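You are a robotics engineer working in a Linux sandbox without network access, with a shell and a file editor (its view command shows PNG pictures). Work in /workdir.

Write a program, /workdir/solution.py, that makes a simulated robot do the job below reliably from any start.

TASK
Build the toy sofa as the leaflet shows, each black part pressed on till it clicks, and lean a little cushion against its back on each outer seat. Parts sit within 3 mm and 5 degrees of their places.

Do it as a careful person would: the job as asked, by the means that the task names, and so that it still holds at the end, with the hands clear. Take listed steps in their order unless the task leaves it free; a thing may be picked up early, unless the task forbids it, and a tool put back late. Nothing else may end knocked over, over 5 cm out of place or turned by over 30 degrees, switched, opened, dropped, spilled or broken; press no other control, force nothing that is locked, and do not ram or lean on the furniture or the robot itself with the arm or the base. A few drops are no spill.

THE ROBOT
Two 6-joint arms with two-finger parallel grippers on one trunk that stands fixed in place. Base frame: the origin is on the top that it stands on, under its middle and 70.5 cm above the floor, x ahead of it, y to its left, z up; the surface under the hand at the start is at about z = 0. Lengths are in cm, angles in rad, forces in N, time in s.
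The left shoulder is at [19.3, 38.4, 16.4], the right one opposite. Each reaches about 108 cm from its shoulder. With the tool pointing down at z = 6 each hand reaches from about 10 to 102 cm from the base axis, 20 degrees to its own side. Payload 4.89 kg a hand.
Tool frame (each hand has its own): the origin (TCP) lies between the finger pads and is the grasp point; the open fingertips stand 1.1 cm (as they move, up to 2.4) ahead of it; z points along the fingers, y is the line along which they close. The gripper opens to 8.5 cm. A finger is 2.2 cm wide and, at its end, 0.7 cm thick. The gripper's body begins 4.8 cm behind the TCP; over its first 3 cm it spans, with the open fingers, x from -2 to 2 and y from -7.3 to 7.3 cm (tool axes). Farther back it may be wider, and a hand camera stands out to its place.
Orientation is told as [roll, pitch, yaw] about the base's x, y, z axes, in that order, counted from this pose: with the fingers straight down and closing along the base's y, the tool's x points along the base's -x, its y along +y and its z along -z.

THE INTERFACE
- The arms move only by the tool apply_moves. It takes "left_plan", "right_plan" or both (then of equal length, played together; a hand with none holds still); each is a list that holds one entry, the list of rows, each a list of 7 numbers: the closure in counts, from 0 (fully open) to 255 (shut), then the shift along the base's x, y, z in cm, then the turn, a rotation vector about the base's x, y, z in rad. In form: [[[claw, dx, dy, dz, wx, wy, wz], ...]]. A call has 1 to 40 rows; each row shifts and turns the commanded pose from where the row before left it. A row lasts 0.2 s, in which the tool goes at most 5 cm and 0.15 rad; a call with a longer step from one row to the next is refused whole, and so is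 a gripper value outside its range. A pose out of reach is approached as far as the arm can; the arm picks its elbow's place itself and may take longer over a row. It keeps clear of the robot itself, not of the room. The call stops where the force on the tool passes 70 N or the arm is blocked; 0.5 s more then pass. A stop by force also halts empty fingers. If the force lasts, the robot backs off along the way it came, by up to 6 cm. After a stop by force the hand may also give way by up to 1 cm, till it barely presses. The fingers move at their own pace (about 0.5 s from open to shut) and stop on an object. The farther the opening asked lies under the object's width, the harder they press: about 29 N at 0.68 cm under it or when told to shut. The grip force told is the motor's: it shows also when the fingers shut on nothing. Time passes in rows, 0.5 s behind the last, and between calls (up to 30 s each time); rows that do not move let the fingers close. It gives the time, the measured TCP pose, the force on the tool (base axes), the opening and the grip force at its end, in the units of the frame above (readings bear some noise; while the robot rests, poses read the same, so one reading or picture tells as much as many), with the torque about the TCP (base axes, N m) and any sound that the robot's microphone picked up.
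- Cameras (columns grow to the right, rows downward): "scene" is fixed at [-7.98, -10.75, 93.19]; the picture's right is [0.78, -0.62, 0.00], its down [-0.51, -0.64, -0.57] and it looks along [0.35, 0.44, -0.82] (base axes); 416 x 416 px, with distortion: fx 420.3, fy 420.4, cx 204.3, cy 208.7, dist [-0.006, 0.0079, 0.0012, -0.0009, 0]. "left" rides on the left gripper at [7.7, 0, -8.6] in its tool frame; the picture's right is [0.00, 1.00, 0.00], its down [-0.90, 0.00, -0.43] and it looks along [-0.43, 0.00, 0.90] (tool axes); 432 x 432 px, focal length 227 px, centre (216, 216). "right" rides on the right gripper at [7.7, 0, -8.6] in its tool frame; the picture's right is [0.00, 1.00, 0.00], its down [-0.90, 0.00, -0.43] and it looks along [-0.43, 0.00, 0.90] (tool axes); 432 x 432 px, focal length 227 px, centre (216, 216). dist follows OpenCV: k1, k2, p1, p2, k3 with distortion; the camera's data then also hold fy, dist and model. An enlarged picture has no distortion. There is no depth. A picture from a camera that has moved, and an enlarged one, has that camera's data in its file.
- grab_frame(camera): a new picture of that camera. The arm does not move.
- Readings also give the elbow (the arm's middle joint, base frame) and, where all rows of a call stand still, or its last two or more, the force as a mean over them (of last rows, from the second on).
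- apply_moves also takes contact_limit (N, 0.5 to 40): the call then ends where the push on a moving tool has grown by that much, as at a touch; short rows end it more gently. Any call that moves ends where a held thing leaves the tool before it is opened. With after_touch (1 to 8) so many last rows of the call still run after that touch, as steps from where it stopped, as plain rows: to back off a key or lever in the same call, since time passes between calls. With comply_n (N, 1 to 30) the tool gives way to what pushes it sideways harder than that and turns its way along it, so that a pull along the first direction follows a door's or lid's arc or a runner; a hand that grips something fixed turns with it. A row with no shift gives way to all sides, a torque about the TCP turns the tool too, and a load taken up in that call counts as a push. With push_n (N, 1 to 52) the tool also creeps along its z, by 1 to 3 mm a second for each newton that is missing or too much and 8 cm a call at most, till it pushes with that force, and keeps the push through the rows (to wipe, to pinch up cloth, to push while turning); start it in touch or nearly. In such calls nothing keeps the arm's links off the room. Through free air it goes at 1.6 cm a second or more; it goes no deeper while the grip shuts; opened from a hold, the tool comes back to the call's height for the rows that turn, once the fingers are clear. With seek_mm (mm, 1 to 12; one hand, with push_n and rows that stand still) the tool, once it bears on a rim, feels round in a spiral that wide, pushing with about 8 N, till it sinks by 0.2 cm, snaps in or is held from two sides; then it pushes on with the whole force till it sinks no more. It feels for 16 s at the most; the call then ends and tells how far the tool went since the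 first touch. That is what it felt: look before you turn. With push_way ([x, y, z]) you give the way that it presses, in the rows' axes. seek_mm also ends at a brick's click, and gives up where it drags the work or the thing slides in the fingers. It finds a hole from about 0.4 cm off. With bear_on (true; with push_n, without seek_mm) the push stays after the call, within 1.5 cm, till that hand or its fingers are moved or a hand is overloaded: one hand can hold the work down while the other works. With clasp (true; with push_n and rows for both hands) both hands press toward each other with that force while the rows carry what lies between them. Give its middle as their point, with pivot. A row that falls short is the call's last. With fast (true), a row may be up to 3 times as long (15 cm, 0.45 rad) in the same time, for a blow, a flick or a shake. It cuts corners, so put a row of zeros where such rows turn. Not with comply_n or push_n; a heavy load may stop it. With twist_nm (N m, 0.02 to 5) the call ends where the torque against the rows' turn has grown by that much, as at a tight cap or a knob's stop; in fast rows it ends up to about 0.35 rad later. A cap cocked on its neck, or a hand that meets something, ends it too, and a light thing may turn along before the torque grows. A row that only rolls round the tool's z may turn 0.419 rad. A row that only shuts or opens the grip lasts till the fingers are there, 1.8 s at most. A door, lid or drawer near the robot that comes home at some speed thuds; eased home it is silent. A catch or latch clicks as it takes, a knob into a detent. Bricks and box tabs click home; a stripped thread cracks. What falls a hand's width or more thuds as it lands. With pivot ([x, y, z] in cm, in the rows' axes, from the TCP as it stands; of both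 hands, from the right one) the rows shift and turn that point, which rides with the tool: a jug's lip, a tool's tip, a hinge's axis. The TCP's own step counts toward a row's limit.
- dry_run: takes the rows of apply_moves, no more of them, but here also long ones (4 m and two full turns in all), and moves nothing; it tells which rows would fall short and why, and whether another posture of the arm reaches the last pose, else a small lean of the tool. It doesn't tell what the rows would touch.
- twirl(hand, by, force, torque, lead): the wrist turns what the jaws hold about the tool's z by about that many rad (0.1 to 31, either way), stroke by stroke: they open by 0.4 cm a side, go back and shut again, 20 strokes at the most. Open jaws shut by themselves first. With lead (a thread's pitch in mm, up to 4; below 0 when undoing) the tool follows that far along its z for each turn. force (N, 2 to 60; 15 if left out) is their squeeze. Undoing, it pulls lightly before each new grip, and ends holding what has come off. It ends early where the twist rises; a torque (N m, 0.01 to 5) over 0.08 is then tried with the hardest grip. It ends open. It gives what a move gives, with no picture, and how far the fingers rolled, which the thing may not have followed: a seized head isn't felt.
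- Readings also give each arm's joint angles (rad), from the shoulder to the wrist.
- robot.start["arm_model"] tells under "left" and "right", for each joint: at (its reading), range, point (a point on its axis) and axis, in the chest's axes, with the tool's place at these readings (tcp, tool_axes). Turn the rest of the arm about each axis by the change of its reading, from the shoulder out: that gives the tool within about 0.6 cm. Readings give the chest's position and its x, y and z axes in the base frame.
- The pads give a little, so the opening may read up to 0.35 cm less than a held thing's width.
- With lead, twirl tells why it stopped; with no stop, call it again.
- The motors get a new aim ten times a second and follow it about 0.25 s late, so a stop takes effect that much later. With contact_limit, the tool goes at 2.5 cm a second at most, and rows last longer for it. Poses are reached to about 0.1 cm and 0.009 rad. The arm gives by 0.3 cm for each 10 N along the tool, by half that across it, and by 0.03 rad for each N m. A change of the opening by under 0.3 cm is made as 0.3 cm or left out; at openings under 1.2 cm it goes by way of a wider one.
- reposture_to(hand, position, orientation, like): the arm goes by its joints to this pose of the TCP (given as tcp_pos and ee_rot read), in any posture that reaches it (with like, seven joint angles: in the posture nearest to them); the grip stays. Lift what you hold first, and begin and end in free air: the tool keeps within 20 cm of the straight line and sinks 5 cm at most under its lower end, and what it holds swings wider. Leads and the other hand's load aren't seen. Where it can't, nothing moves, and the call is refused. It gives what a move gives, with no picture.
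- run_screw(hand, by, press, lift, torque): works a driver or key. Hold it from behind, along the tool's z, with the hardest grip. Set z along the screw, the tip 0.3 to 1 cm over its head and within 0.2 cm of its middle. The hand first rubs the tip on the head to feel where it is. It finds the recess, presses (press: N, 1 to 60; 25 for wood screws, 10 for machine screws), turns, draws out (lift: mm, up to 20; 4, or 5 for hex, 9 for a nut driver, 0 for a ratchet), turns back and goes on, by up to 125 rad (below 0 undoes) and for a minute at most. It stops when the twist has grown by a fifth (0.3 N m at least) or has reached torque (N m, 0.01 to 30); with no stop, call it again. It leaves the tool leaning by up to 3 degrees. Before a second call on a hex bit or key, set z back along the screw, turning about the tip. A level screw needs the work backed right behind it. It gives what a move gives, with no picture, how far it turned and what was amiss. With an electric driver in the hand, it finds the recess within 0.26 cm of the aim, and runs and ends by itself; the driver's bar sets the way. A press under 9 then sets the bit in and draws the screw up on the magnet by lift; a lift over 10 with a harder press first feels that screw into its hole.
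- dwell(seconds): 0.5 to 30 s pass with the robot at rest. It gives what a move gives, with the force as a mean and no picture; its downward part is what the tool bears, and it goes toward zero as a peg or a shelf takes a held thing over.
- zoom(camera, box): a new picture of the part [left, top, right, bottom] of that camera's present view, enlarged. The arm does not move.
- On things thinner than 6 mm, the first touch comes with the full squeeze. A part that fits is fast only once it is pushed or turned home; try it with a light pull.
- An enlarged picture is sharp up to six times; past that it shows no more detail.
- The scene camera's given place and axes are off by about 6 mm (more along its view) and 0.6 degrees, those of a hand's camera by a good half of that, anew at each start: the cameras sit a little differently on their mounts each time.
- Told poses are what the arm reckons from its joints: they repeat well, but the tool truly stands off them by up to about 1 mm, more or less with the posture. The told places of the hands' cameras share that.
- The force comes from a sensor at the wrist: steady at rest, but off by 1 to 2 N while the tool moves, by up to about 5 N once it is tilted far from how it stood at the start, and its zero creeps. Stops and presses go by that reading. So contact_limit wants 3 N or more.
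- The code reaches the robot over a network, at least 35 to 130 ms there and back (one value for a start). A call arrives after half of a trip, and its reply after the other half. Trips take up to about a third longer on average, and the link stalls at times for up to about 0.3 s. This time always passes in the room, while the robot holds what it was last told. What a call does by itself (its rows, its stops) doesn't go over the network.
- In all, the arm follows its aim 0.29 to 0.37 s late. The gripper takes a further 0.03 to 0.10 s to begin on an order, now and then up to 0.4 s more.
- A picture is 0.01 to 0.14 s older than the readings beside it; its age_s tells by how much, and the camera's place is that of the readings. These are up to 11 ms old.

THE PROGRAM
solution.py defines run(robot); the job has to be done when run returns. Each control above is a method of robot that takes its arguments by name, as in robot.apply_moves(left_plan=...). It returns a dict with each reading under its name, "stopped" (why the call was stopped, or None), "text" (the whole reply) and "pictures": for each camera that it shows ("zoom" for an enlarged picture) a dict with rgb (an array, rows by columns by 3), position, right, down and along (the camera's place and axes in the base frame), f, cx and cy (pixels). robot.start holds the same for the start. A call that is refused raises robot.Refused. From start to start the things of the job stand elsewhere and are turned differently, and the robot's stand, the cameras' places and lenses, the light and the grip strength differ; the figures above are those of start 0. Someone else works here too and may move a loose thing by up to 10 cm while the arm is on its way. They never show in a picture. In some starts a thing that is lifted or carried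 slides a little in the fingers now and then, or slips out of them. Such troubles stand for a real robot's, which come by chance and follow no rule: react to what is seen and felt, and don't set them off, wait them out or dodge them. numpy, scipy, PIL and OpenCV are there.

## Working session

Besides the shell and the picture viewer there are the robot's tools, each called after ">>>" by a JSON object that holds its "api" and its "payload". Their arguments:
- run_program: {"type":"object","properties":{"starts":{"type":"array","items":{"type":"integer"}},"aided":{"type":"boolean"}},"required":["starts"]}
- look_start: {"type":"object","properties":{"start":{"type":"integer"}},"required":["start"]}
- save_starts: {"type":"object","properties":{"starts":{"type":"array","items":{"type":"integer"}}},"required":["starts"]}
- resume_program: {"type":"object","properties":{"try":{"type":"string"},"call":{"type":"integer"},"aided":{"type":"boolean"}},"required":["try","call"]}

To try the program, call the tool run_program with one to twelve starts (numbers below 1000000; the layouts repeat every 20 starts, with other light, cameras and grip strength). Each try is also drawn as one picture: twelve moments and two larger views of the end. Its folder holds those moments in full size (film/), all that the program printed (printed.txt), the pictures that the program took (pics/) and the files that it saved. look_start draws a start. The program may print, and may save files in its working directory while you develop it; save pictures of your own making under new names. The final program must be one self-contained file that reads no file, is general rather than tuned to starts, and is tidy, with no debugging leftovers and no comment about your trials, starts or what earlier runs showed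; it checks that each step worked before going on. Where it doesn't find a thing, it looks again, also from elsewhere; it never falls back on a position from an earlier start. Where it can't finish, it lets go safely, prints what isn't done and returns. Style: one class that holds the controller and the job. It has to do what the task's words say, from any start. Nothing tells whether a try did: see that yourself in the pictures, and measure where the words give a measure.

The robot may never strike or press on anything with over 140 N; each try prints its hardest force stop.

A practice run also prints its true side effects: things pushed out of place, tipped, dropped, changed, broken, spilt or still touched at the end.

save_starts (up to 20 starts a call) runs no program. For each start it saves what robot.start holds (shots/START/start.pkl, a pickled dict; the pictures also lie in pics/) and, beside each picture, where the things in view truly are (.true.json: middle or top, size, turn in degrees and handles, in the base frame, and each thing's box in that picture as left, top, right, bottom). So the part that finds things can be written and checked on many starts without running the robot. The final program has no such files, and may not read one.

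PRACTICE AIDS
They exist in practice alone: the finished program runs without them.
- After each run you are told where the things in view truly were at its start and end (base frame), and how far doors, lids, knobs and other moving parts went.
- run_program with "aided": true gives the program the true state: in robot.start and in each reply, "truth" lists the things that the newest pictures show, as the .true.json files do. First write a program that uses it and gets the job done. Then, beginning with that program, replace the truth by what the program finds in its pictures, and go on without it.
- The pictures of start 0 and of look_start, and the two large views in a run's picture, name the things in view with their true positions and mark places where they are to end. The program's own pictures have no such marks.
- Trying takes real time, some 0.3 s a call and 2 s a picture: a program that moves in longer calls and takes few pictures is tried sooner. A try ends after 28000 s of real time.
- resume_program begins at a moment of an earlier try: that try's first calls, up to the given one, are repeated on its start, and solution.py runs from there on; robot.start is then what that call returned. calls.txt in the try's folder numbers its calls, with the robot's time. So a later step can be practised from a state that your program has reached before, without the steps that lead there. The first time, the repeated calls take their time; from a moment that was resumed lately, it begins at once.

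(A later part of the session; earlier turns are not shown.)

```bash
cd /workdir && sed -n 1,420p src/e_job.py
```

```text
    # ------------------------------------------------------------ the frame

    def frame_corners(self):
        return np.vstack([carry(place, CORNERS * (half + 0.8)) for place, half in boxes_of(self.frame)])

    def find_frame(self):
        """Looks over the table from high up till the frame shows; after a mishap a fainter match will do."""
        views = []
        for hand, x, y in (("left", 30, 35), ("right", 32, 12), ("right", 32, -12), ("right", 44, 8),
                           ("left", 40, 30), ("right", 24, 2), ("right", 44, -16)):
            if self.travel(hand, facing_down((x, y, 38), pitch=0.1)):
                views.append(self.picture(hand))
            if len(views) < 3:
                continue
            frame = make_thing(FRAME, resting(FRAME, 2))
            found = sweep(frame, views, grid((12, -25), (52, 62), 0.6), np.arange(44) * np.pi / 44, probe=0.55)
            log("frame search", [(round(s, 2), p[:2, 3]) for s, p in found[:2]])  #DBG
            if found and found[0][0] > (0.8 if len(views) < 6 else 0.7) - 0.04 * self.mishaps:
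                self.frame = make_thing(FRAME, found[0][1])
                self.left_end = max(self.left_end, self.frame.pose[1, 3] + 38)
                self.mark_zone()
                return
        raise RuntimeError("the frame was not found")

    def place_frame(self, views, within):
        """Finds the frame anew, in any turn, within some distance of where it was; whether it showed."""
        centre = self.frame.pose[:2, 3]
        others = self.others(self.frame) if not self.held else bodies_of([self.held.part])
        yaws = np.arange(0, 2 * np.pi if self.frame.riders else np.pi, np.pi / 48)
        found = sweep(self.frame, views, grid(centre - within, centre + within, 0.5), yaws, others, probe=0.45)
        results = []
        for (_, place), turn in itertools.product(found[:2], (0, np.pi)):
            trial = make_thing(FRAME, place @ flat_pose(0, 0, 0, turn))
            trial.riders = self.frame.riders
            results.append(fit(trial, views, (1, 1, 1.5, 0.01, 0.01, 0.1), others, reach=0.8, rounds=4))
        log("place frame", [round(s, 2) for s, _ in found[:2]], [round(r.share, 2) for r in results])  #DBG
        best = max(results, key=lambda result: result.share, default=None)
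        if best is None or best.share < 0.6:
            return False
        self.frame.pose = flat_pose(*best.pose[:2, 3], FRAME.level, yaw_of(best.pose))
        return True

    def calibrate(self, hand):
        """Measures how a hand's camera sits on its mount, from pictures of the frame from four sides."""
        self.park(other_hand(hand), self.frame_corners())
        views, first = [], yaw_of(self.tool(hand) @ pose(rotation=FINGERS_DOWN)) + 0.7 * self.mishaps
        for quarter, distance, end in ((0, 32, 0), (1, 18, 1), (2, 28, 0), (3, 18, -1)):
            yaw = first + quarter * np.pi / 2
            points = carry(self.frame.pose, CORNERS * ((4.5, 5.5, 1) if end else (14, 8, 1)) + (7.5 * end, 0, 0))
            view = self.look(hand, points, distance, -0.3 * np.array([np.cos(yaw), np.sin(yaw)]), facing_down(UP, yaw))
            if view is None:
                continue
            views.append(view)
            if len(views) == 1 and not self.place_frame(views, 3):
                break
            result = fit(self.frame, views, (1, 1, 0.02, 0.002, 0.002, 0.1), reach=0.9, mount=self.mount[hand],
                         rounds=4)
            self.frame.pose = flat_pose(*result.pose[:2, 3], FRAME.level, yaw_of(result.pose))
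            log("calib", hand, result.share, result.pose[:3, 3], np.degrees(yaw_of(result.pose)), self.mount[hand][:3], np.degrees(self.mount[hand][3:]))  #DBG
        shares = [fit(self.frame, [view], [1e-3] * 6, reach=0.2).share for view in views]
        log("calib shares", shares)  #DBG
        if len(views) < 2 or min(shares) < 0.5:
            self.mount[hand][:] = 0
            raise RuntimeError(f"the {hand} camera's pictures of the frame do not agree")

    def check_frame(self, view):
        """Measures the frame in a picture; None if too little of it shows, else whether it is about where it was."""
        others = self.others(self.frame)
        result = fit(self.frame, [view], (0.4, 0.4, 0.03, 0.003, 0.003, 0.04), others, reach=0.6)
        log("check frame", result.count, round(result.share, 2), (result.pose - self.frame.pose)[:3, 3], np.degrees(apart(result.pose, self.frame.pose)[1]))  #DBG
        if result.count < 45:
            return None
        if result.share > 0.6:
            self.frame.pose = flat_pose(*result.pose[:2, 3], FRAME.level, yaw_of(result.pose))
        return result.share > 0.6

    def measure_frame(self, hand, like=None):
        """Measures where the frame is now; if it has been moved, looks for it."""
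        view = self.look(hand, self.frame_corners(), 27, like=like)
        if view is not None and self.check_frame(view):
            return
        for slant in ((0, 0), (-0.3, 0.2), (0.2, -0.3)):
            view = self.look(hand, carry(self.frame.pose, CORNERS * (20, 17, 1)), 42, slant)
            if view is not None and self.place_frame([view], 12):
                self.mark_zone()
                view = self.look(hand, self.frame_corners(), 27, like=like)
                if view is not None and self.check_frame(view):
                    return
        raise RuntimeError("the frame does not show where it was")

    # ------------------------------------------------------------ loose parts and trays

    def wanted(self, kind):
        """How many parts of a kind should lie loose."""
        return PARTS[kind.name].count - sum(rider.kind is kind for rider, _ in self.frame.riders)

    def candidates(self, kind):
        """The likeliest loose parts of a kind."""
        return sorted((thing for thing in self.loose if thing.kind is kind), key=rank, reverse=True)[:self.wanted(kind)]

    def floor_under(self, position):
        """The level of what a loose part would lie on at this position, and how unsure that is."""
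        def covers(place, half):
            return (np.abs(carry(inverse(place), position)) < half)[:2].all()

        if covers(self.frame.pose, FRAME.half):
            on_seat = any(kind is SEAT and covers(place, SEAT.half + 0.5) for kind, place in bodies_of([self.frame]))
            return FRAME.level + PLATE_TOP + (2 * SEAT.half[2] if on_seat else 0.6), 0.6
        if any(covers(tray.pose, tray.kind.half) for tray in self.trays):
            return TRAY_FLOOR, 0.03
        return (0.0, 0.03) if len(self.trays) == 2 else (TRAY_FLOOR, 0.1)

    def take_stock(self, views, centre, reach):
        """Brings the list of loose parts up to date with what the views show round the centre."""
        spots = grid(centre[:2] - reach, centre[:2] + reach, 0.3)
        spots = spots[shown(views, np.c_[spots, np.full(len(spots), 2.0)])]
        kinds = [entry.kind for entry in PARTS.values() if self.wanted(entry.kind)]
        built = bodies_of([self.frame])
        found = find_parts(views, spots, kinds, built)
        on_sofa = box_distance(np.c_[spots, np.full(len(spots), FRAME.level)], [(self.frame.pose, FRAME.half)]) < 0
        found += find_parts(views, spots[on_sofa], kinds, built, floor=3.5)
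        found = sorted([thing for thing in found if thing.score > 0.45], key=rank, reverse=True)
        rivals = [[other for other in found[:k] if overlap(thing, other)] for k, thing in enumerate(found)]
        found = [thing for thing, better in zip(found, rivals) if len(better) < 3 and all(
            rank(other) < rank(thing) + 0.2 for other in better)]
        for thing in found:
            settle(thing, views, built, self.floor_under)
        unseen = [thing for thing in self.loose if (np.abs(thing.pose[:2, 3] - centre[:2]) > reach - 0.5).any()
                  or shown(views, carry(thing.pose, CORNERS * thing.kind.half)).mean() < 0.8]
        self.loose, fixed = [], [make_thing(kind, place) for kind, place in built]
        sure = [thing for thing in found if thing.score > thing.kind.finish.sure]
        for thing in sorted(sure + unseen, key=rank, reverse=True):
            if not any(overlap(thing, other) for other in self.loose + fixed):
                self.loose.append(thing)
        self.hunches = [thing for thing in sorted(found + self.hunches, key=rank, reverse=True)
                        if thing.score > 0.45 and not any(overlap(thing, other) for other in self.loose + fixed)]
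        log("stock", centre[:2], *["%s%d(%.1f,%.1f,%.1f)%.2f" % (t.kind.name[:2], np.abs(t.pose[2, :3]).argmax(), *t.pose[:3, 3], t.score) for t in self.loose])  #DBG

    def find_tray(self, kind, views, contents, guess):
        """Finds a tray round the parts that are likely to lie in it; looks again if the views do not show it."""
        before = [tray.pose[:3, 3] for tray in self.trays if tray.kind is kind]
        parts = [thing for part in contents for thing in self.candidates(part)]
        centre = np.median(before or [part.pose[:3, 3] for part in parts] + [guess], 0)
        tray = make_thing(kind, resting(kind, 2))

        def merit(score, place):
            spans = [np.abs(carry(inverse(place) @ part.pose, CORNERS * part.kind.half)).max(0) for part in parts]
            inside = sum((span < kind.half)[:2].all() for span in spans)
            return score + 0.15 * (inside + sum(np.linalg.norm(place[:3, 3] - old) < 1 for old in before))

        for reach, slant in ((8, None), (13, (0, 0)), (13, (-0.3, 0))):
            if slant is not None:
                view = self.look_with_any(centre + CORNERS * (20, 17, 0), 38, slant)
                views = views + ([view] if view is not None else [])
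            spots = grid(centre[:2] - reach, centre[:2] + reach, 0.3)
            found = sweep(tray, views, spots, np.arange(100) * np.pi / 100, self.others(None))
            log("tray", [(round(s, 2), p[:2, 3], np.degrees(yaw_of(p))) for s, p in found[:2]])  #DBG
            found = [(score, place) for score, place in found if score > max(0.25, 0.7 * found[0][0])]
            if found:
                place = max(found, key=lambda entry: merit(*entry))[1]
                rails = sum((inverse(place) @ thing.pose)[0, 3] for thing in self.candidates(CUSHION)) + place[0, 0]
                tray.pose = place @ flat_pose(0, 0, 0, np.pi * (rails < 0))
                self.trays = [other for other in self.trays if other.kind is not kind] + [tray]
                self.left_end = max(self.left_end, carry(tray.pose, CORNERS * kind.half)[:, 1].max())
                return

    def survey(self):
        """Looks at the table on both sides of the frame."""
        views, centres = [], np.array([[31, -22, 1], [22, 29, 1]]) + self.frame.pose[:3, 3] * (0, 1, 0)
        for centre, reach in zip(centres, ((20, 15), (22, 21))):
            for slant in ((-0.25, 0.15), (0.2, -0.2)):
                view = self.look_with_any(centre + CORNERS * (*reach, 0), 40, slant)
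                views += [view] if view is not None else []
            if views:
                self.take_stock(views, centre, np.array(reach) + 4)
        self.find_tray(LONG_TRAY, views, [SEAT, CUSHION], centres[0])
        self.find_tray(WIDE_TRAY, views, [BACK, ROLL], centres[1])
        self.search(np.array([12, self.frame.pose[1, 3] + 20, 0]), [entry.kind for entry in PARTS.values()], views)

    def search(self, near, kinds, views=()):
        """Looks at hunches and then over the table, from a place outward, till no part of these kinds is missing."""
        cells = grid((-7, self.frame.pose[1, 3] - 36), (50, self.left_end + 7), 3)
        cells = np.c_[cells, np.full(len(cells), 2.0)]
        bases = np.array([shoulder_of(hand) for hand in HANDS] + [UP])[:, :2]
        cells = cells[np.linalg.norm(cells[:, None, :2] - bases, axis=2).min(1) > 9]
        views = list(views)
        for turn in range(16):
            self.mark_zone()
            if views:
                cells = cells[~shown(views, cells[:, None] + ring(0, 4, 6)[0]).all(1)]
            missing = [kind for kind in kinds if len(self.candidates(kind)) < self.wanted(kind)]
            hunches = [thing for thing in self.hunches if any(thing.kind is kind for kind in missing)]
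            if hunches and turn % 4 == 1:
                centre, reach, distance = hunches[0].pose[:3, 3], 9, 27
            elif missing and len(cells):
                distances = np.linalg.norm(cells - cells[np.linalg.norm(cells - near, axis=1).argmin()], axis=1)
                centre, reach, distance = cells[distances < 10].mean(0), 15, 36
                cells = cells[distances > 5]
            else:
                return
            log("search for", [k.name for k in missing], centre, reach, [round(t.score, 2) for t in hunches])  #DBG
            view = self.look_with_any(centre + CORNERS * (reach, reach, 0), distance)
            if view is not None:
                views.append(view)
                self.take_stock([view], centre, np.full(2, reach + 2))
            self.hunches = [thing for thing in self.hunches if np.linalg.norm(thing.pose[:3, 3] - centre) > 3]

    def find_top(self, part, views):
        """Turns a part's pose so that its z points to its top; looks from the sides if that or its lean is unsure."""
        level = [axis for axis in np.argsort(part.kind.half) if abs(part.pose[2, axis]) < 0.7]
        across = unit(part.pose[:2, 2 if 2 in level else level[0]])
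        plain = not part.kind.holes or part.kind is BACK and 2 not in level
        odd, others = self.mishaps or part.score < 0.82, self.others(part)
        for side in (0.6, -0.6):
            if odd or not plain and right_way_up(part, views, others)[1] < 0.5:
                view = self.look_with_any(carry(part.pose, CORNERS * (part.kind.half + 2)), 30, side * across)
                views = views + ([view] if view is not None else [])
        if odd and len(views) > 1:
            settle(part, views, others, self.floor_under, all_round=True)
        part.pose = right_way_up(part, views, others)[0]
        proof = right_way_up(part, views, others)[1]  #DBG
        log("inspected", part.kind.name, part.pose[:3, 3], "top", part.pose[:3, 2], "x", part.pose[:3, 0], "proof", proof, "score", part.score)  #DBG

    def inspect(self, kind, near=None):
        """A loose part of this kind, measured from close by; the one next to a place if that is given."""
        for slant in ((0, 0), (0, 0), (0.2, 0.1), (-0.2, -0.1), (0, 0.2)):
            if len(self.candidates(kind)) < (1 if near is None else self.wanted(kind)):
                self.search(self.frame.pose[:3, 3] if near is None else near, [kind])
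            choices = self.candidates(kind)
            if not choices:
                break
            guess = min(choices, key=lambda thing: 0 if near is None else np.linalg.norm(thing.pose[:3, 3] - near))
            near = guess.pose[:3, 3]
            view = self.look_with_any(carry(guess.pose, CORNERS * (kind.half + 3)), 22 + kind.half.max(), slant)
            self.loose = [thing for thing in self.loose if thing is not guess]
            if view is None:
                continue
            self.take_stock([view], near, np.array([6, 6]))
            for part in self.loose:
                if part.kind is kind and np.linalg.norm(part.pose[:3, 3] - near) < 2:
                    self.mark_zone()
                    self.find_top(part, [view])
                    return part
        raise RuntimeError(f"no loose {kind.name} was found")

    # ------------------------------------------------------------ choosing a grasp

    def strain(self, hand, tools):
        """How awkward each of these poses is for an arm, the more so if it has failed there; inf if out of reach."""
        angles = all_joints(hand, tools)
        costs = np.maximum(np.abs(angles[:, [2, 4]] - (1.7, 1.57)) - 0.6, 0).sum(1)
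        costs += 0.03 * np.abs(angles - self.joints(hand)).sum(1) + self.curtain_cost(hand, angles)
        tries = sum(np.abs((tools - tried) * (1, 1, 1, 0.15)).max((1, 2)) < 0.35 for tried in self.tried[hand])
        return np.where(np.isnan(costs), np.inf, costs + np.maximum(tries - 1, 0))

    def grasp_table(self, part, places):
        """The cost of having a part at each of the places, in each hand, by each grasp."""
        known, boxes = grasps(part.kind.name), self.obstacles(part)
        table = np.full((len(places), len(HANDS), len(known.tools)), np.inf, np.float32)
        for row, place in zip(table, places):
            costs = known.costs / 2 + grasp_costs(part.kind, place, boxes)
            free = np.isfinite(costs)
            for cells, hand in zip(row, HANDS):
                cells[free] = costs[free] + self.strain(hand, place @ known.tools[free])
        return table

    def free_places(self, part):
        """Poses in which a part could be set down, upright or lying, where the trays have the most room."""
        boxes = [box for box in self.obstacles(part) if box[0][2, 3] + box[1][2] > TRAY_FLOOR + 0.2]
        spots = np.vstack([carry(tray.pose, np.c_[grid((-8, -4.5), (9, 5), 1.5), np.zeros(84)]) for tray in self.trays]
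                          + [np.zeros((0, 3))]) * (1, 1, 0)
        rotations = [] if part.kind is CUSHION else [np.eye(3)]
        if part.kind is CUSHION or part.kind is not BACK and part.pose[2, 2] < 0.7:
            rotations += [resting(part.kind, part.kind.half[:2].argmin())[:3, :3]]
            rotations += [spin((np.pi, 0, 0)) @ rotations[-1]]
        filling, places = box_spheres(part.kind.half), []
        for rotation, yaw in itertools.product(rotations, np.arange(12) * np.pi / 6) if len(spots) else ():
            place = flat_pose(0, 0, TRAY_FLOOR + height_of(part.kind, rotation), yaw) @ pose(rotation=rotation)
            gaps = (box_distance(spots[:, None] + carry(place, filling[:, :3]), boxes) - filling[:, 3]).min(1)
            room = np.where(gaps > 1, np.minimum(box_distance(spots + 2 * UP, boxes), 7), 0)
            for _ in range(3):
                if room.max() > 0:
                    places.append(shifted(place, spots[room.argmax()]))
                    room = np.minimum(room, 0.7 * np.linalg.norm(spots - spots[room.argmax()], axis=1))
        return places

    def plans(self, part, targets):
        """Ways to take a part to one of the targets, or to a place where it is taken anew; the best first."""
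        known, boxes = grasps(part.kind.name), self.obstacles(part)
        places, stops = [part.pose] + targets, self.free_places(part)
        table = self.grasp_table(part, places)
        table[1:] *= 1.8

        @functools.cache
        def resting_arm(hand, stop):
            tools = self.parking_places(hand, [part.pose[:3, 3], stop])
            return self.body(hand, joints_for(hand, tools[0]) if tools else None)

        @functools.cache
        def has_room(place, side, grasp):
            tool = places[place] @ known.tools[grasp]
            tools = [tool, backed(tool, 1.5), backed(tool, 3.5), backed(tool, HOVER), shifted(tool, LIFT * UP)]
            other = resting_arm(HANDS[1 - side], tuple(places[place][:3, 3].round()))
            return self.is_clear(HANDS[side], tools, known.widths[grasp] + PLAY, boxes, other=other)

        routed = 0
        for _ in range(400):
            legs, cost = cheapest_legs(table, len(targets))
            if stops and cost > 2 * LEG_COST + 3:
                table, places, stops = np.vstack([table, self.grasp_table(part, stops)]), places + stops, []
                continue
            if not legs or routed == 16:
                return
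            ends = [(place, side, grasp) for *both, side, grasp in legs for place in both]
            blocked = next((end for end in ends if not has_room(*end)), None)
            place, side, grasp = blocked or ends[1]
            table[place, side, known.families == known.families[grasp]] = np.inf
            if blocked:
                continue
            table[0, side, known.families == known.families[grasp]] += 0.3
            routed += 1
            plan = Record(hand=HANDS[side], target=places[place], grasp=known.tools[grasp], width=known.widths[grasp])
            plan.cost = cost; plan.legs = len(legs)  #DBG
            take, leave = part.pose @ plan.grasp, plan.target @ plan.grasp
            ways = self.routes(plan.hand, joints_for(plan.hand, shifted(take, LIFT * UP)), shifted(leave, LIFT * UP),
                               plan.width, boxes, Record(part=part, in_tool=inverse(plan.grasp)),
                               resting_arm(HANDS[1 - side], tuple(plan.target[:3, 3].round())))
            for way in itertools.islice(ways, 1):
                plan.onward = [take, shifted(take, LIFT * UP)] + way + [leave]
                yield plan

    # ------------------------------------------------------------ taking and leaving parts

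    def approach(self, part, targets):
        """Brings a hand over a part, with narrower margins if there is no other way; gives the plan."""
        for self.slack in (0.0, SLACK):
            for plan in self.plans(part, targets):
                self.park(other_hand(plan.hand), [part.pose[:3, 3], plan.target[:3, 3]])
                self.opening[plan.hand] = min(plan.width + 3, FULL_OPENING)
                if self.travel(plan.hand, backed(part.pose @ plan.grasp, HOVER), plan.onward):
                    return plan
        raise RuntimeError(f"no way was found to take the {part.kind.name}")

    def grip(self, hand, part, grasp, width):
        """With the hand over a part: measures it once more, goes round it and shuts the fingers."""
        view = self.picture(hand, carry(part.pose, CORNERS * (part.kind.half + 1.5)))
        result = fit(part, [view], (0.3, 0.3, 0.05, 0.01, 0.01, 0.05), self.others(part), reach=0.5)
        log("hover", result.count, result.share, (result.pose - part.pose)[:3, 3], np.degrees(apart(result.pose, part.pose)[1]))  #DBG
        if result.share < 0.5:
            raise RuntimeError(f"the {part.kind.name} is no longer where it was")
        goal = result.pose @ grasp
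        self.opening[hand] = min(width + PLAY, FULL_OPENING)
        self.move(hand, backed(goal, 4.0), rest=2)
        stopped = self.follow(hand, line(self.tool(hand), goal, 0.5), rest=1, contact_limit=7)
        if stopped and apart(self.tool(hand), goal)[0] > 0.35:
            raise RuntimeError(f"the fingers touched something before they were round the {part.kind.name}")
        self.set_opening(hand, max(width - 1.0, 0))
        log("gripped", self.width(hand), self.now[hand + "_finger_force"], self.now[hand + "_wrist_force"], (self.tool(hand) - goal)[:3, 3])  #DBG
        if not -0.55 < self.width(hand) - width < 0.3:
            raise RuntimeError(f"the fingers did not close on the {part.kind.name} as planned")
        in_tool = inverse(self.tool(hand)) @ result.pose
        self.held = Record(part=part, hand=hand, width=self.width(hand), origin=result.pose, gripped=in_tool,
                           in_tool=in_tool)
        self.held.first = in_tool  #DBG
        self.loose = [thing for thing in self.loose if thing is not part]

    def take(self, part, targets):
        """Picks a part up for one of the targets or for a place on the way; gives the plan."""
        plan = self.approach(part, targets)
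        log("plan", plan.hand, "cost", plan.cost, "width", plan.width, "grasp", plan.grasp[:3, 3], plan.grasp[:3, 2], "tilts", tilt_of(part.pose @ plan.grasp), tilt_of(plan.target @ plan.grasp), "to", plan.target[:3, 3])  #DBG
        self.tried[plan.hand] += [part.pose @ plan.grasp, plan.target @ plan.grasp]
        self.grip(plan.hand, part, plan.grasp, plan.width)
        self.lift()
        return plan

    def stand_up(self, part):
        """Stands a lying back up in a tray: one hand lifts it by its edges, and the other one takes it by its faces."""
        self.take(part, [part.pose])
        giver, taker, boxes = self.held.hand, other_hand(self.held.hand), self.obstacles()
        in_tool, width = self.held.in_tool, 2 * BACK.half[1]
        away = np.sign(inverse(in_tool)[0, 3])
        grasp = facing_down((-away * BACK_ASIDE, 0, BACK.half[2] - 1.2), np.pi * (away < 0))
        places = np.array([place for place in self.free_places(part)
                           if self.is_clear(taker, [place @ grasp], width + PLAY, boxes, other=MAST)])
        if not len(places):
            raise RuntimeError("there is no room to stand the back up")
        place = places[self.strain(taker, places @ grasp).argmin()]
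        meetings = np.array([flat_pose(x, y, 24, yaw) @ pose(rotation=spin((lean, 0, 0))) for x, y, yaw, lean in
                             itertools.product((26, 34), (-10, 0, 10), np.arange(12) * np.pi / 6, (0.8, -0.8))])
        gives, takes = meetings @ inverse(in_tool), meetings @ grasp
        costs = self.strain(giver, gives) + self.strain(taker, takes) + np.where(tilt_of(gives) < STEEPEST, 0, np.inf)
        self.park(taker, meetings[:, :3, 3])
        if not any(self.is_clear(taker, [takes[k], backed(takes[k], HOVER)], width + 3, boxes,
                                 other=self.body(giver, joints_for(giver, gives[k]))) and self.travel(giver, gives[k])
                   for k in np.argsort(costs)[:min(30, np.isfinite(costs).sum())]):
            raise RuntimeError("the hands find no place to meet")
        self.measure_hold()
        self.opening[taker] = width + 3
        log("meet", part.pose[:3, 3], part.pose[:3, 0], self.now[giver + "_wrist_force"], self.now[giver + "_wrist_torque"])  #DBG
        if not self.travel(taker, backed(part.pose @ grasp, HOVER), [part.pose @ grasp]):
            raise RuntimeError("the second hand does not get to the back")
        self.grip(taker, part, grasp, width)
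        self.held.origin = place
        self.set_opening(giver, FULL_OPENING)
        self.move(giver, backed(self.tool(giver), HOVER))
        self.park(giver, [part.pose[:3, 3], place[:3, 3]])
        self.set_down(place)
        return place[:3, 3]

    def check_hold(self):
        if self.width(self.held.hand) < self.held.width - 0.6:
            raise RuntimeError(f"the {self.held.part.kind.name} slipped out of the fingers")

    def measure_hold(self):
        """Measures in a picture how the part sits between the fingers, since it may have slid."""
        held = self.held
        tool, others = self.tool(held.hand), self.others(held.part)
        view = self.picture(held.hand, carry(held.part.pose, CORNERS * (held.part.kind.half + 1)))
        self.check_hold()
```

```bash
cd /workdir && sed -n 420,666p src/e_job.py; cat src/z_debug.py
```

```text
        self.check_hold()
        held.part.pose = tool @ held.gripped
        down = unit(tool[2, 1] * tool[:3, 1] - UP)
        axes = np.stack([np.cross(tool[:3, 1], down), tool[:3, 1], down], 1)
        firm, slid = (fit(held.part, [view], (aside, 0.08, sag, 0.01, pitch, 0.01), others, reach, axes)
                      for aside, sag, pitch, reach in ((0.12, 0.2, 0.012, 0.35), (0.2, 0.7, 0.025, 1.0)))
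        if slid.share > max(firm.share + 0.15, 0.7):
            held.in_tool = held.gripped = inverse(tool) @ slid.pose
        elif firm.share > 0.5:
            held.in_tool = inverse(tool) @ firm.pose
        held.part.pose = tool @ held.in_tool
        log("in hand", firm.count, round(firm.share, 2), round(slid.share, 2), (held.in_tool - held.first)[:3, 3], np.degrees(apart(held.in_tool, held.first)[1]), self.width(held.hand))  #DBG

    def height_over(self, target):
        return (self.held.part.pose - target)[2, 3]

    def lift(self):
        self.move(self.held.hand, shifted(self.tool(self.held.hand), LIFT * UP), step=1.0)
        self.check_hold()

    def lower(self, target, limit=5.0, beyond=0.3):
        """Lowers the held part to its target till it touches; gives how far above the target it is then."""
        hand, goal = self.held.hand, target @ inverse(self.held.in_tool)
        self.move(hand, shifted(goal, 1.8 * UP), rest=2)
        self.follow(hand, line(self.tool(hand), shifted(goal, -beyond * UP), 0.2), rest=1, contact_limit=limit)
        self.check_hold()
        log("lowered", (self.tool(hand) - goal)[:3, 3], self.now[hand + "_wrist_force"], self.now["stopped"])  #DBG
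        return self.height_over(target)

    def let_go(self):
        """Opens the fingers a little and draws them back."""
        held, self.held = self.held, None
        self.set_opening(held.hand, held.width + PLAY)
        self.move(held.hand, backed(self.tool(held.hand), HOVER - 1), step=1.0)

    def carry_over(self, target):
        hand = self.held.hand
        if not self.travel(hand, shifted(target @ inverse(self.held.in_tool), LIFT * UP)):
            raise RuntimeError(f"no way was found to carry the {self.held.part.kind.name}")
        self.check_hold()

    def set_down(self, target):
        """Sets the held part down in a tray or on the table."""
        part = self.held.part
        self.carry_over(target)
        self.measure_hold()
        if self.lower(target, 4.0, 0.8) > 0.9:
            raise RuntimeError(f"the {part.kind.name} touched something above the place where it was to be set down")
        self.let_go()
        part.pose = target
        self.loose.append(part)

    def bring(self, seat):
        """Brings the held part over its seat on the frame, measuring both on the way; gives its target."""
        hand = self.held.hand
        self.measure_frame(hand, like=self.frame.pose @ seat @ inverse(self.held.in_tool))
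        self.measure_hold()
        for _ in range(3):
            self.carry_over(self.frame.pose @ seat)
            self.measure_hold()
            before = self.frame.pose
            if self.check_frame(self.picture(hand, self.frame_corners())) is False:
                self.measure_frame(hand)
            elif apart(self.frame.pose @ seat, before @ seat)[0] < 0.6:
                return self.frame.pose @ seat
        raise RuntimeError("the frame does not hold still")

    def press(self, hand, part, seat):
        """Presses on a part with the shut fingers till it clicks."""
        target = self.frame.pose @ seat
        top = carry(target, (0, 0, part.kind.half[2]))
        self.opening[hand] = 0.0
        for x in part.kind.press_at:
            spot = top + x * target[:3, 0]
            tools = [facing_down(UP, yaw_of(target) + quarter * np.pi / 2, pitch)
                     for pitch in (0, 0.2, -0.2) for quarter in range(4)]
            tools = [pose(spot - tip_reach(0) * tool[:3, 2], tool[:3, :3]) for tool in tools]
            tools.sort(key=lambda tool: apart(tool, self.tool(hand))[1] + 8 * tilt_of(tool))
            if not any(self.is_clear(hand, [shifted(tool, 0.3 * UP)], 0, self.obstacles())
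                       and self.travel(hand, shifted(tool, 3.5 * UP), [tool]) for tool in tools):
                continue
            start = self.tool(hand)
            self.follow(hand, line(start, shifted(start, -4.0 * UP), 0.3), contact_limit=5)
            log("press touch", self.tool(hand)[2, 3] - start[2, 3] + 3.5)  #DBG
            for force in (15, 25, 35, 45, 52):
                if "snap" not in self.heard:
                    self.follow(hand, [], rest=5, push_n=force, push_way=[0, 0, -1])
                    log("press", force, self.tool(hand)[2, 3] - start[2, 3] + 3.5, self.now[hand + "_wrist_force"], self.heard)  #DBG
            self.move(hand, start, step=1.0)
            if "snap" in self.heard:
                return True
        return False

    def push_on(self, seat):
        """Sets the held black part on its pegs and presses it home."""
        part, hand = self.held.part, self.held.hand
        target = self.bring(seat)
        outward = unit((target - self.frame.pose @ pose((*SEAT_PEGS[1], 0)))[:3, 3] * (1, 1, 0))
        if part.kind in (ARM, BACK):    # these come down close beside the parts that are on already
            self.move(hand, shifted(self.tool(hand), 0.6 * outward))
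        self.heard = ""
        if 0.5 < self.lower(target, 8.0) < 2.0:
            self.follow(hand, [], rest=4, push_n=15, push_way=[0, 0, -1], seek_mm=5)
            log("seek", (self.tool(hand) @ self.held.in_tool - target)[:3, 3], [l[:200] for l in self.now["text"].splitlines() if "since" in l or "first touch" in l])  #DBG
        if "snap" not in self.heard and self.height_over(target) < 0.7:
            self.follow(hand, [], rest=4, push_n=18, push_way=[0, 0, -1])
            log("pushed", (self.tool(hand) @ self.held.in_tool - target)[:3, 3], self.now[hand + "_wrist_force"])  #DBG
        if "snap" not in self.heard and not -1.0 < self.height_over(target) < 0.3:
            raise RuntimeError(f"the {part.kind.name} does not go onto its pegs")
        self.let_go()
        self.frame.riders.append((part, seat))
        clicked = False
        try:
            clicked = "snap" in self.heard or self.press(hand, part, seat)
        finally:
            if not clicked:
                self.loose.append(self.frame.riders.pop()[0])
        if not clicked:
            raise RuntimeError(f"the {part.kind.name} did not click")

    def lean_on(self, seat, way):
        """Stands the held cushion against the back, in the given way, from which it settles into its seat."""
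        part, hand = self.held.part, self.held.hand
        for _ in range(3):
            if self.lower(self.bring(way), 3.0) < 0.6:
                self.let_go()
                self.frame.riders.append((part, seat))
                return self.check_cushions(hand)
            self.lift()
        raise RuntimeError("the cushion does not come down onto its seat")

    def check_cushions(self, hand):
        """Looks whether the cushions lean in their places; one that does not counts as loose again."""
        self.measure_frame(hand)
        view = self.look(hand, self.frame_corners(), 24, -0.5 * self.frame.pose[:2, 1])
        view = self.picture(hand, self.frame_corners()) if view is None else view
        for rider, seat in [entry for entry in self.frame.riders if entry[0].kind is CUSHION]:
            rider.pose = self.frame.pose @ seat
            others = [body for body in bodies_of([self.frame]) if body[0] is not CUSHION]
            result = fit(rider, [view], (0.4, 0.3, 0.1, 0.1, 0.1, 0.1), others, reach=0.7)
            shift, turn = apart(result.pose, rider.pose)
            log("cushion", result.count, result.share, (inverse(self.frame.pose) @ result.pose)[:3, 3], "lean", np.degrees(levelled(result.pose)[1]), shift, np.degrees(turn))  #DBG
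            if result.share < 0.55 or shift > 0.5 or turn > 0.2:
                self.frame.riders = [entry for entry in self.frame.riders if entry[0] is not rider]
                self.loose.append(rider)

    # ------------------------------------------------------------ the job

    def withdraw(self, hand):
        """Draws an empty hand back from whatever it is close to."""
        if self.now[hand + "_finger_force"] > 5 and self.width(hand) > 0.5:
            self.set_opening(hand, self.width(hand) + PLAY)
        if self.tool(hand)[2, 3] < 14 or apart(*map(self.tool, HANDS))[0] < 16:
            self.follow(hand, line(self.tool(hand), backed(self.tool(hand), 4.0), 1.0), rest=1, contact_limit=20)

    def free_hands(self):
        """After a mishap: puts a held part back and draws the hands back; gives where that part should be."""
        held = self.held
        if held:
            self.withdraw(other_hand(held.hand))
            try:
                self.check_hold()
                self.lift()
                self.set_down(held.origin)
            except (RuntimeError, self.robot.Refused):
                tool = self.tool(held.hand)
                if self.held and self.width(held.hand) > held.width - 0.6:
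                    self.follow(held.hand, line(tool, shifted(tool, -tool[2, 3] * UP), 0.5), contact_limit=4)
                self.held = None
        for hand in HANDS:
            self.withdraw(hand)
        return held.part.pose[:3, 3] if held else None

    def get_bearings(self):
        """Finds the frame, the trays and the loose parts, and measures the cameras' mounts on the way."""
        if self.frame and self.frame.riders:
            view = self.look_with_any(carry(self.frame.pose, CORNERS * (20, 17, 1)), 42)
            if view is not None:
                self.place_frame([view], 12)
            self.measure_frame(HANDS[int(self.frame.pose[1, 3] > 15)])
        else:
            self.find_frame()
        for hand in HANDS:
            if not self.mount[hand].any():
                self.calibrate(hand)
        self.survey()

    def open_steps(self):
        taken = [seat for _, seat in self.frame.riders] if self.frame else []
        return [step for step in STEPS if not any(seat is other for seat in step.seats for other in taken)]

    def do_step(self, step, near):
        """Takes a part to its seat, or to a tray if it has to be turned first; gives its place if it stays loose."""
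        self.slack = 0.0
        part = self.inspect(step.kind, near)
        if part.kind is BACK and part.pose[2, 2] < 0.6:
            return self.stand_up(part)
        ways = step.seats + step.askew
        targets = [self.frame.pose @ way for way in ways]
        plan = self.take(part, targets)
        for seat, way, target in zip(itertools.cycle(step.seats), ways, targets):
            if target is plan.target:
                return self.lean_on(seat, way) if step.kind is CUSHION else self.push_on(seat)
        self.set_down(plan.target)
        return plan.target[:3, 3]

    def work(self):
        """Goes through the steps in their order; after mishaps it takes its bearings anew."""
        near, lost, tries = None, True, collections.Counter()
        near, lost = resumed_at(self)  #DBG
        while self.open_steps():
            step = self.open_steps()[0]
            if step.name not in tries:
                self.tried = {hand: [] for hand in HANDS}
            tries[step.name] += 1
            if tries[step.name] > 10:
                return
            try:
                if lost:
                    self.get_bearings()
                    lost = False
                checkpoint(self, step.name, near)  #DBG
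                near, self.mishaps = self.do_step(step, near), 0
            except Exception as mishap:
                print(f"Trying the {step.name} anew: {mishap}.")
                log("MISHAP", str(mishap)[:200], "" if type(mishap) is RuntimeError else traceback.format_exc())  #DBG
                if _D.strict: raise  #DBG
                near, self.mishaps = self.free_hands(), self.mishaps + 1
                lost = lost or tries[step.name] % 3 == 0

    def build(self):
        for hand in HANDS:
            tool = self.tool(hand)
            if RESUME: break  #DBG
            self.follow(hand, line(tool, shifted(tool, (-3, 0, max(38 - tool[2, 3], 0)))), rest=1)
        self.work()
        undone = ", ".join(step.name for step in self.open_steps())
        print(f"Not done: {undone}." if undone else "The sofa is built.")
        log("RESULT", undone or "built")  #DBG
        for hand in HANDS if self.frame else ():
            with contextlib.suppress(RuntimeError):
                self.park(hand, self.frame_corners())


def run(robot):
    return debug_run(robot)  #DBG
    SofaBuilder(robot).build()
import pickle, traceback, os, time  #DBG
np.set_printoptions(precision=2, suppress=True, linewidth=200, legacy="1.25")  #DBG
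_D = Record(log=None, pics=[], calls=0, b=None, strict=False)  #DBG
def log(*a):  #DBG
    if _D.log: print("[%d %.0fs]" % (_D.calls, _D.b.now.get("t", 0)), *[round(float(x), 3) if isinstance(x, (float, np.floating)) else x for x in a], file=_D.log, flush=True)  #DBG
def trace(b, hand, reply, options):  #DBG
    if reply["stopped"] and "contact_limit" not in options or reply.get("heard"): log("  >", str(reply["stopped"])[:110], reply.get("heard"), b.joints(hand) if "blocked" in str(reply["stopped"]) else "")  #DBG
    for l in reply["text"].splitlines():  #DBG
        if "leant" in l or "struck" in l or "touch" in l and "arm" in l: log("  !!", l[:120], b.joints(hand))  #DBG
def keep_picture(*a):  #DBG
    _D.pics.append((_D.calls,) + tuple(np.array(x) if isinstance(x, np.ndarray) else x for x in a))  #DBG
def state_of(b):  #DBG
    t = lambda x: (x.kind.name, x.pose, x.score)  #DBG
    return dict(opening=dict(b.opening), mount={h: m.copy() for h, m in b.mount.items()}, frame=t(b.frame), riders=[(t(r), s) for r, s in b.frame.riders], trays=[t(x) for x in b.trays], loose=[t(x) for x in b.loose], zone=b.zone, left_end=b.left_end)  #DBG
def restore(b, s):  #DBG
    K = {k.name: k for k in (FRAME, SEAT, ARM, BACK, ROLL, CUSHION, LONG_TRAY, WIDE_TRAY)}  #DBG
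    t = lambda x: make_thing(K[x[0]], x[1], x[2])  #DBG
    b.opening, b.mount, b.frame, b.trays, b.loose, b.zone, b.left_end = s["opening"], s["mount"], t(s["frame"]), [t(x) for x in s["trays"]], [t(x) for x in s["loose"]], s["zone"], s["left_end"]  #DBG
    same = lambda r, p: min((q for st in STEPS if st.kind.name == r[0] for q in st.seats), key=lambda q: np.abs(q - p).sum())  #DBG
    b.frame.riders = [(t(r), same(r, p)) for r, p in s["riders"]]  #DBG
def resumed_at(b):  #DBG
    return (pickle.loads(RESUME[1]).get("near"), False) if RESUME else (None, True)  #DBG
def checkpoint(b, name, near=None):  #DBG
    log("=====", name); pickle.dump(dict(state_of(b), near=near), open("state_%d.pkl" % _D.calls, "wb"))  #DBG
class Counting:  #DBG
    def __init__(self, robot): self._r = robot; self.start = robot.start; self.Refused = robot.Refused  #DBG
    def __getattr__(self, name):  #DBG
        f = getattr(self._r, name)  #DBG
        def g(**k):  #DBG
            _D.calls += 1; return f(**k)  #DBG
        return g  #DBG
def debug_run(robot):  #DBG
    b = _D.b = SofaBuilder(Counting(robot)); _D.log = open("log.txt", "w"); _D.pics = []; _D.calls = 0; t0 = time.process_time()  #DBG
    try:  #DBG
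        if RESUME:  #DBG
            restore(b, pickle.loads(RESUME[1])); _D.calls = RESUME[0]  #DBG
            b.now.update(robot.dwell(seconds=0.5))  #DBG
            resumed(b)  #DBG
        else: b.build()  #DBG
    except Exception:  #DBG
        log(traceback.format_exc()); print(traceback.format_exc()[-400:])  #DBG
    log("end; cpu", time.process_time() - t0, "pics", len(_D.pics))  #DBG
    pickle.dump(_D.pics, open("pics.pkl", "wb")); _D.log.close()  #DBG
def resumed(b):  #DBG
    b.build()  #DBG
RESUME = None  #DBG
```

```bash
cd /workdir && cat src/d_motion.py
```

```text
class SofaBuilder:
    """Controls the two arms and does the job. A step that fails raises RuntimeError and is tried anew."""

    def __init__(self, robot):
        self.robot = robot
        self.now = dict(robot.start)
        self.heard = ""
        self.opening = {hand: FULL_OPENING for hand in HANDS}   # as last asked for
        self.mount = {hand: np.zeros(6) for hand in HANDS}      # each camera's error on its mount
        self.held = None                                        # the part in a hand, with that hand and its width
        self.slack = 0.0                                        # how much of the arms' margins is given up
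        self.mishaps = 0                                        # how many tries in a row have failed
        self.bumps = {hand: [] for hand in HANDS}               # postures in which an arm was blocked
        self.tried = {hand: [] for hand in HANDS}               # tool poses planned so far for the present step
        self.hunches = []                                       # what looked a little like a loose part
        self.frame, self.trays, self.loose = None, [], []
        self.zone, self.left_end = np.zeros(len(COMPASS)), -SHOULDER[1]

    # ------------------------------------------------------------ readings and plain moves

    def tool(self, hand):
        turn = Rotation.from_euler("xyz", self.now[hand + "_ee_rot"]).as_matrix()
        return pose(self.now[hand + "_tcp_pos"], turn @ FINGERS_DOWN)

    def joints(self, hand):
        return np.delete(self.now[hand + "_joint angles"], 2)

    def width(self, hand):
        return min(self.now[hand + "_grip_width"], FULL_OPENING)

    def rows(self, hand, poses):
        claw = int(round(255 * (1 - self.opening[hand] / FULL_OPENING)))
        return [[claw, *(b[:3, 3] - a[:3, 3]).tolist(), *spin_of(b[:3, :3] @ a[:3, :3].T).tolist()]
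                for a, b in zip([self.tool(hand)] + poses, poses)]

    def follow(self, hand, poses, rest=0, **options):
        """Moves the tool through the poses and rests for some rows; gives the reason if the move was stopped."""
        rows = self.rows(hand, poses + (poses[-1:] or [self.tool(hand)]) * rest)
        for first in range(0, len(rows), 40):
            reply = self.robot.apply_moves(**{hand + "_plan": [rows[first:first + 40]]}, **options)
            self.now.update(reply)
            self.heard += str(reply.get("heard") or "")
            if self.held:
                self.held.part.pose = self.tool(self.held.hand) @ self.held.in_tool
            trace(self, hand, reply, options)  #DBG
            if reply["stopped"]:
                return reply["stopped"]
        return None

    def move(self, hand, goal, step=1.5, rest=1, **options):
        """A short straight move that has to get through."""
        stopped = self.follow(hand, line(self.tool(hand), goal, step, 0.1), rest, **options)
        if stopped:
            raise RuntimeError(f"the {hand} hand was stopped: {stopped}")

    def set_opening(self, hand, opening):
        self.opening[hand] = float(np.clip(opening, 0, FULL_OPENING))
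        self.follow(hand, [], rest=3)

    # ------------------------------------------------------------ keeping clear

    def things(self):
        return ([self.frame] if self.frame else []) + self.trays + self.loose

    def obstacles(self, without=None):
        return [box for thing in self.things() if thing is not without for box in boxes_of(thing)]

    def others(self, thing):
        """The parts that may hide or adjoin a thing in a picture."""
        carried = [self.held.part] if self.held else []
        return bodies_of([other for other in self.things() + carried if other is not thing])

    def mark_zone(self):
        """The zone spans the job's things and the table between them and the robot."""
        parts = [part for entry in PARTS.values() for part in self.candidates(entry.kind)]
        corners = np.vstack([carry(thing.pose, CORNERS * (thing.kind.half + 3 * (thing.kind.finish is not WOOD)))
                             for thing in [self.frame] + self.trays + parts])[:, :2]
        self.zone = (np.vstack([corners, corners * [0, 1]]) @ COMPASS.T).max(0)

    def room_gap(self, spheres):
        """Gap to what may stand outside the zone: toys, the leaflet ahead, a curtain on the left, and the walls."""
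        x, y, z, radius = np.moveaxis(spheres, -1, 0)
        outside = (spheres[..., :2] @ COMPASS.T - self.zone).max(-1)
        gaps = [np.maximum(distance - outside, z - height) for distance, height in HEADROOM]
        gaps += [np.maximum((z - 2 * (x - self.zone[0] - 1)) / np.sqrt(5), z - HEADROOM[-1][1]),
                 np.maximum(self.left_end + 8 - y, 23 - x), self.left_end + 18 - y,
                 max(self.zone[0], 46) + 18 - x, y - SHOULDER[1] + 33]
        return (np.min(gaps, 0) - radius).min(-1)

    def curtain_cost(self, hand, angles):
        """For rows of joint angles: grows as the wrist comes near where the curtain hangs."""
        wrist = arm_shape(hand, angles)[1][:, WRIST_SPHERES:]
        return 0.2 * np.minimum(wrist[..., 0] - 13, wrist[..., 1] + 2 - self.left_end).max(1).clip(0)

    def body(self, hand, angles=None):
        """The spheres of an arm and its hand."""
        tools, arm = arm_shape(hand, self.joints(hand) if angles is None else angles)
        return np.concatenate([arm, moved_spheres(tools, hand_spheres(self.width(hand)))], 1)[0]

    def clearance(self, hand, angles, opening, boxes, held=None, margin=0.0, other=None):
        """For each row of joint angles, the room that is left; `other` are the other arm's spheres."""
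        angles = np.atleast_2d(angles)
        tools, arm = arm_shape(hand, angles)
        gripper = moved_spheres(tools, hand_spheres(opening))
        bulky, sunk = arm + BULK * (0, 0, 0, 1), arm - BULK * (0, 0, 1, 0)
        upper = bulky[:, 3:TRUNK_SPHERES]
        firm = [box_gap(upper[:, :3], boxes), box_gap(bulky[:, TRUNK_SPHERES:], boxes),
                self.left_end + 18 - (upper[..., 1] + upper[..., 3]).max(1)]
        if held:
            part = moved_spheres(tools @ held.in_tool, box_spheres(held.part.kind.half))
            gripper = np.concatenate([gripper, part], 1)
            firm.append(sphere_gap(part, upper))
        every = np.concatenate([arm[:, 3:], gripper], 1)
        other = self.body(other_hand(hand)) if other is None else other
        spare = [self.room_gap(np.concatenate([sunk[:, TRUNK_SPHERES:], gripper], 1)), sphere_gap(every, other) - 1.8,
                 sphere_gap(every, MAST) - 0.5, sphere_gap(upper, MAST) + 0.2,
                 sphere_gap(np.concatenate([arm[:, -2:], gripper], 1), arm[:, :WRIST_SPHERES]) - 1.3,
                 sphere_gap(arm[:, WRIST_SPHERES + 1:], arm[:, :TRUNK_SPHERES])]
        spare += [10 * np.abs(angles[:, :3] - bump[:3]).max(1) - SLACK for bump in self.bumps[hand]]
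        return np.min(firm + [box_gap(gripper, boxes) - margin, np.min(spare, 0) + self.slack], 0)

    def is_clear(self, hand, tools, opening, boxes, **options):
        """Whether the arm reaches all these poses in one posture, with nothing in its way."""
        angles = all_joints(hand, tools)
        return np.ptp(angles, axis=0).max() < 2 and self.clearance(hand, angles, opening, boxes, **options).min() >= 0

    # ------------------------------------------------------------ ways through the air

    def routes(self, hand, start, goal, opening, boxes, held=None, other=None):
        """Free ways from the joint angles `start` to the goal, as lists of tool poses; the plainest first.

        Ways grow from both ends till they meet. Out of a tight place they only lead to more room, and since things
        may have been moved, they soon climb to a level above them all.
        """
        end = joints_for(hand, goal)
        if end is None:
            return
        ends = arm_shape(hand, np.array([start, end]))[0][:, :3, 3]
        level = max([at[2, 3] + np.abs(at[2, :3]) @ half for at, half in boxes] + [8]) + (6 if held else 3.5)
        other = self.body(other_hand(hand)) if other is None else other

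        def room_at(angles):
            tools = arm_shape(hand, angles)[0]
            climbed = (ends[:, 2] + np.linalg.norm(tools[:, None, :2, 3] - ends[:, :2], axis=2)).min(1)
            room = np.minimum(self.clearance(hand, angles, opening, boxes, held, 1.2, other), 0)
            return np.where(tools[:, 2, 3] < np.minimum(climbed - 3 - 10 * self.slack, level), -np.inf, room)

        def grown(tree, station):
            way = min(tree, key=lambda way: np.abs(way[-1] - station).sum())
            angles = swing(hand, way[-1], station)
            for rows in (angles[::5], angles):
                room = room_at(rows)
                if (room < np.maximum.accumulate(room) - 0.2).any():
                    return None
            if room[-1] < room[0] or not np.abs(all_joints(hand, arm_shape(hand, angles)[0]) - angles)[2:].max() < 0.1:
                return None
            tree.append(np.vstack([way, angles[1:]]))
            return tree[-1]

        trees, rows = ([start[None]], [end[None]]), stations(hand, start, end)
        for station in rows[room_at(rows) >= room_at(np.array([start, end])).min()]:
            first, second = (grown(tree, station) for tree in trees)
            if first is not None and second is not None:
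                yield list(arm_shape(hand, np.vstack([first, second[-2::-1]])[2:-1:2])[0]) + [goal]

    def reachable(self, hand, poses):
        """Asks the robot whether it would get through the poses."""
        stride = len(poses) // 39 + 1
        try:
            text = self.robot.dry_run(**{hand + "_plan": [self.rows(hand, poses[::-1][::stride][::-1])]})["text"]
        except self.robot.Refused:
            return False
        if "would fall short" in text: log("dry", hand, poses[-1][:3, 3], text[:150])  #DBG
        return "would fall short" not in text

    def travel(self, hand, goal, then=()):
        """Goes to the goal on a free way; False, without moving, if there is none or `then` is out of reach."""
        held = self.held if self.held and self.held.hand == hand else None
        boxes = self.obstacles() + (boxes_of(self.held.part) if self.held and not held else [])
        ways = self.routes(hand, self.joints(hand), goal, max(self.width(hand), self.opening[hand]), boxes, held)
        way = next((way for way in itertools.islice(ways, 0, 8, 2) if self.reachable(hand, way + list(then))), None)
        if way is None:
            log("no route", hand, goal[:3, 3])  #DBG
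            return False
        stopped = self.follow(hand, way, rest=2)
        if stopped:
            if "blocked" in stopped:
                self.bumps[hand].append(self.joints(hand))
            raise RuntimeError(f"the {hand} hand was stopped on its way: {stopped}")
        return True

    def parking_places(self, hand, points):
        """High tool poses in which an arm leaves the room over the points free, the best first."""
        side = 1 if hand == "left" else -1
        tools = [facing_down(shoulder_of(hand) + (24 * np.cos(angle), 24 * np.sin(angle), 39), angle)
                 for angle in side * np.radians([-60, -45, -20, 10, 35, 60, 90])]
        columns = np.array([[x, y, z, 0] for x, y, _ in points for z in (5, 15, 25, 35, 45)])
        boxes, base = self.obstacles(), self.body(other_hand(hand))[:3]
        tools = [tool for tool in tools if self.is_clear(hand, [tool], FULL_OPENING, boxes, other=base)]
        gaps = [min(sphere_gap(self.body(hand, joints_for(hand, tool))[3:], columns), 25)
                - 0.05 * apart(tool, self.tool(hand))[0] - 50 * self.curtain_cost(hand, joints_for(hand, tool))[0]
                for tool in tools]
        return [tools[k] for k in np.argsort(gaps)[::-1]]

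    def park(self, hand, points):
        for tool in self.parking_places(hand, points):
            if apart(tool, self.tool(hand))[0] < 1 or self.travel(hand, tool):
                return

    # ------------------------------------------------------------ looking

    def picture(self, hand, around=None):
        """A picture of a hand's camera, enlarged around the given points."""
        if around is None:
            reply = self.robot.grab_frame(camera=hand)
        else:
            pixels = project(camera_at(self.tool(hand)), around).clip(0, 432)
            half = np.clip(np.ptp(pixels, axis=0).max() / 2 + 8, 36, 215)
            u, v = np.clip((pixels.min(0) + pixels.max(0)) / 2, half, 432 - half)
            reply = self.robot.zoom(camera=hand, box=[float(k) for k in (u - half, v - half, u + half, v + half)])
        self.now.update(reply)
        data = reply["pictures"][hand if around is None else "zoom"]
        spheres = np.vstack([self.body(other_hand(hand)), self.body(hand)[:WRIST_SPHERES], MAST])
        keep_picture(data, hand, self.tool(hand), self.width(hand), self.mount[hand], spheres)  #DBG
        return make_view(data, hand, self.tool(hand), self.width(hand), self.mount[hand], spheres)

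    def look(self, hand, points, distance, slant=(0, 0), like=None):
        """A picture of the points from about this distance, or None if the hand finds no place for that.

        slant is the wished offset of the camera for each cm of its height; like is a wished turn of the tool.
        """
        centre, start = (points.min(0) + points.max(0)) / 2, self.joints(hand)
        held = self.held if self.held and self.held.hand == hand else None
        aims = itertools.product((0.3, 0.42), (0, -0.4, 0.4)) if held else [(aim, 0) for aim in (-0.1, 0.08, 0.25, 0.4)]
        rays = [camera_at(np.eye(4)).pose[:3, :3] @ unit(np.array([aside, -np.tan(aim), 1])) for aim, aside in aims]
        turns = [facing_down(UP, yaw, pitch)[:3, :3]
                 for yaw in np.arange(24) * np.pi / 12 for pitch in (0, -0.25, 0.25, -0.5, 0.5)]
        tools, costs = [], []
        for turn, ray, farther in itertools.product(turns, rays, (1.0, 1.25, 1.55)):
            tools.append(pose(centre - turn @ (ray * distance * farther + CAMERA_PLACE), turn))
            costs.append(2 * np.linalg.norm(turn @ ray + unit(np.r_[slant, 1.0])) + farther)
        tools = np.array(tools)
        local = (points - tools[:, None, :3, 3]) @ tools[:, :3, :3]
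        u, v = project(camera_at(np.eye(4)), local).transpose(2, 0, 1)
        hidden = (np.abs(u - 216) > 210) | (v < 5) | (v > 250)
        if held:
            load = [(held.part.kind, held.in_tool)]
            hidden |= in_line_with(CAMERA_PLACE, local.reshape(-1, 3), load).reshape(u.shape)
        postures = all_joints(hand, tools)
        costs += 2 * hidden.mean(1) + 0.3 * tilt_of(tools) + 0.04 * np.abs(postures - start).sum(1)
        costs += self.curtain_cost(hand, postures)
        if like is not None:
            costs += 0.6 * np.array([apart(tool, like)[1] for tool in tools])
            costs += 0.15 * np.nan_to_num(np.abs(postures - all_joints(hand, like))[:, 5])
        boxes, other, opening = self.obstacles(), self.body(other_hand(hand)), max(self.width(hand), self.opening[hand])
        screens = [(kind, place) for kind, place in self.others(None) if kind is BACK and not held
                   and box_distance(centre, [(place, kind.half)]) > 1.5 and np.ptp(points, axis=0).max() < 15]
        tries = 0
        best = np.argsort(costs)[:min(500, np.isfinite(costs).sum())]
        for tool, angles in zip(tools[best], postures[best]):
            eye = carry(tool, CAMERA_PLACE)
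            sight = np.c_[np.linspace(eye, centre, 14)[2:], np.linspace(0.5, 3.0, 12)]
            robot = np.vstack([other, self.body(hand, angles)[:WRIST_SPHERES], MAST])
            if sphere_gap(sight, robot) < 0 or in_line_with(eye, centre[None], screens)[0]:
                continue
            if self.clearance(hand, angles, opening, boxes, held, 1.5, other)[0] < 0:
                continue
            if self.travel(hand, tool):
                return self.picture(hand, points)
            tries += 1
            if tries == 6:
                break
        log("no look", hand, centre)  #DBG
        return None

    def look_with_any(self, points, distance, slant=(0, 0)):
        """Looks with the hand that suits the place, else with the other one."""
        centre = points.mean(0)
        ease = {hand: abs(np.linalg.norm((centre - shoulder_of(hand))[:2]) - 48) + 0.5 * self.tool(hand)[2, 3]
                for hand in HANDS}
        for hand in [self.held.hand] if self.held else sorted(HANDS, key=ease.get):
            self.park(other_hand(hand), [centre])
            view = self.look(hand, points, distance, slant)
            if view is not None:
                return view
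        return None
```

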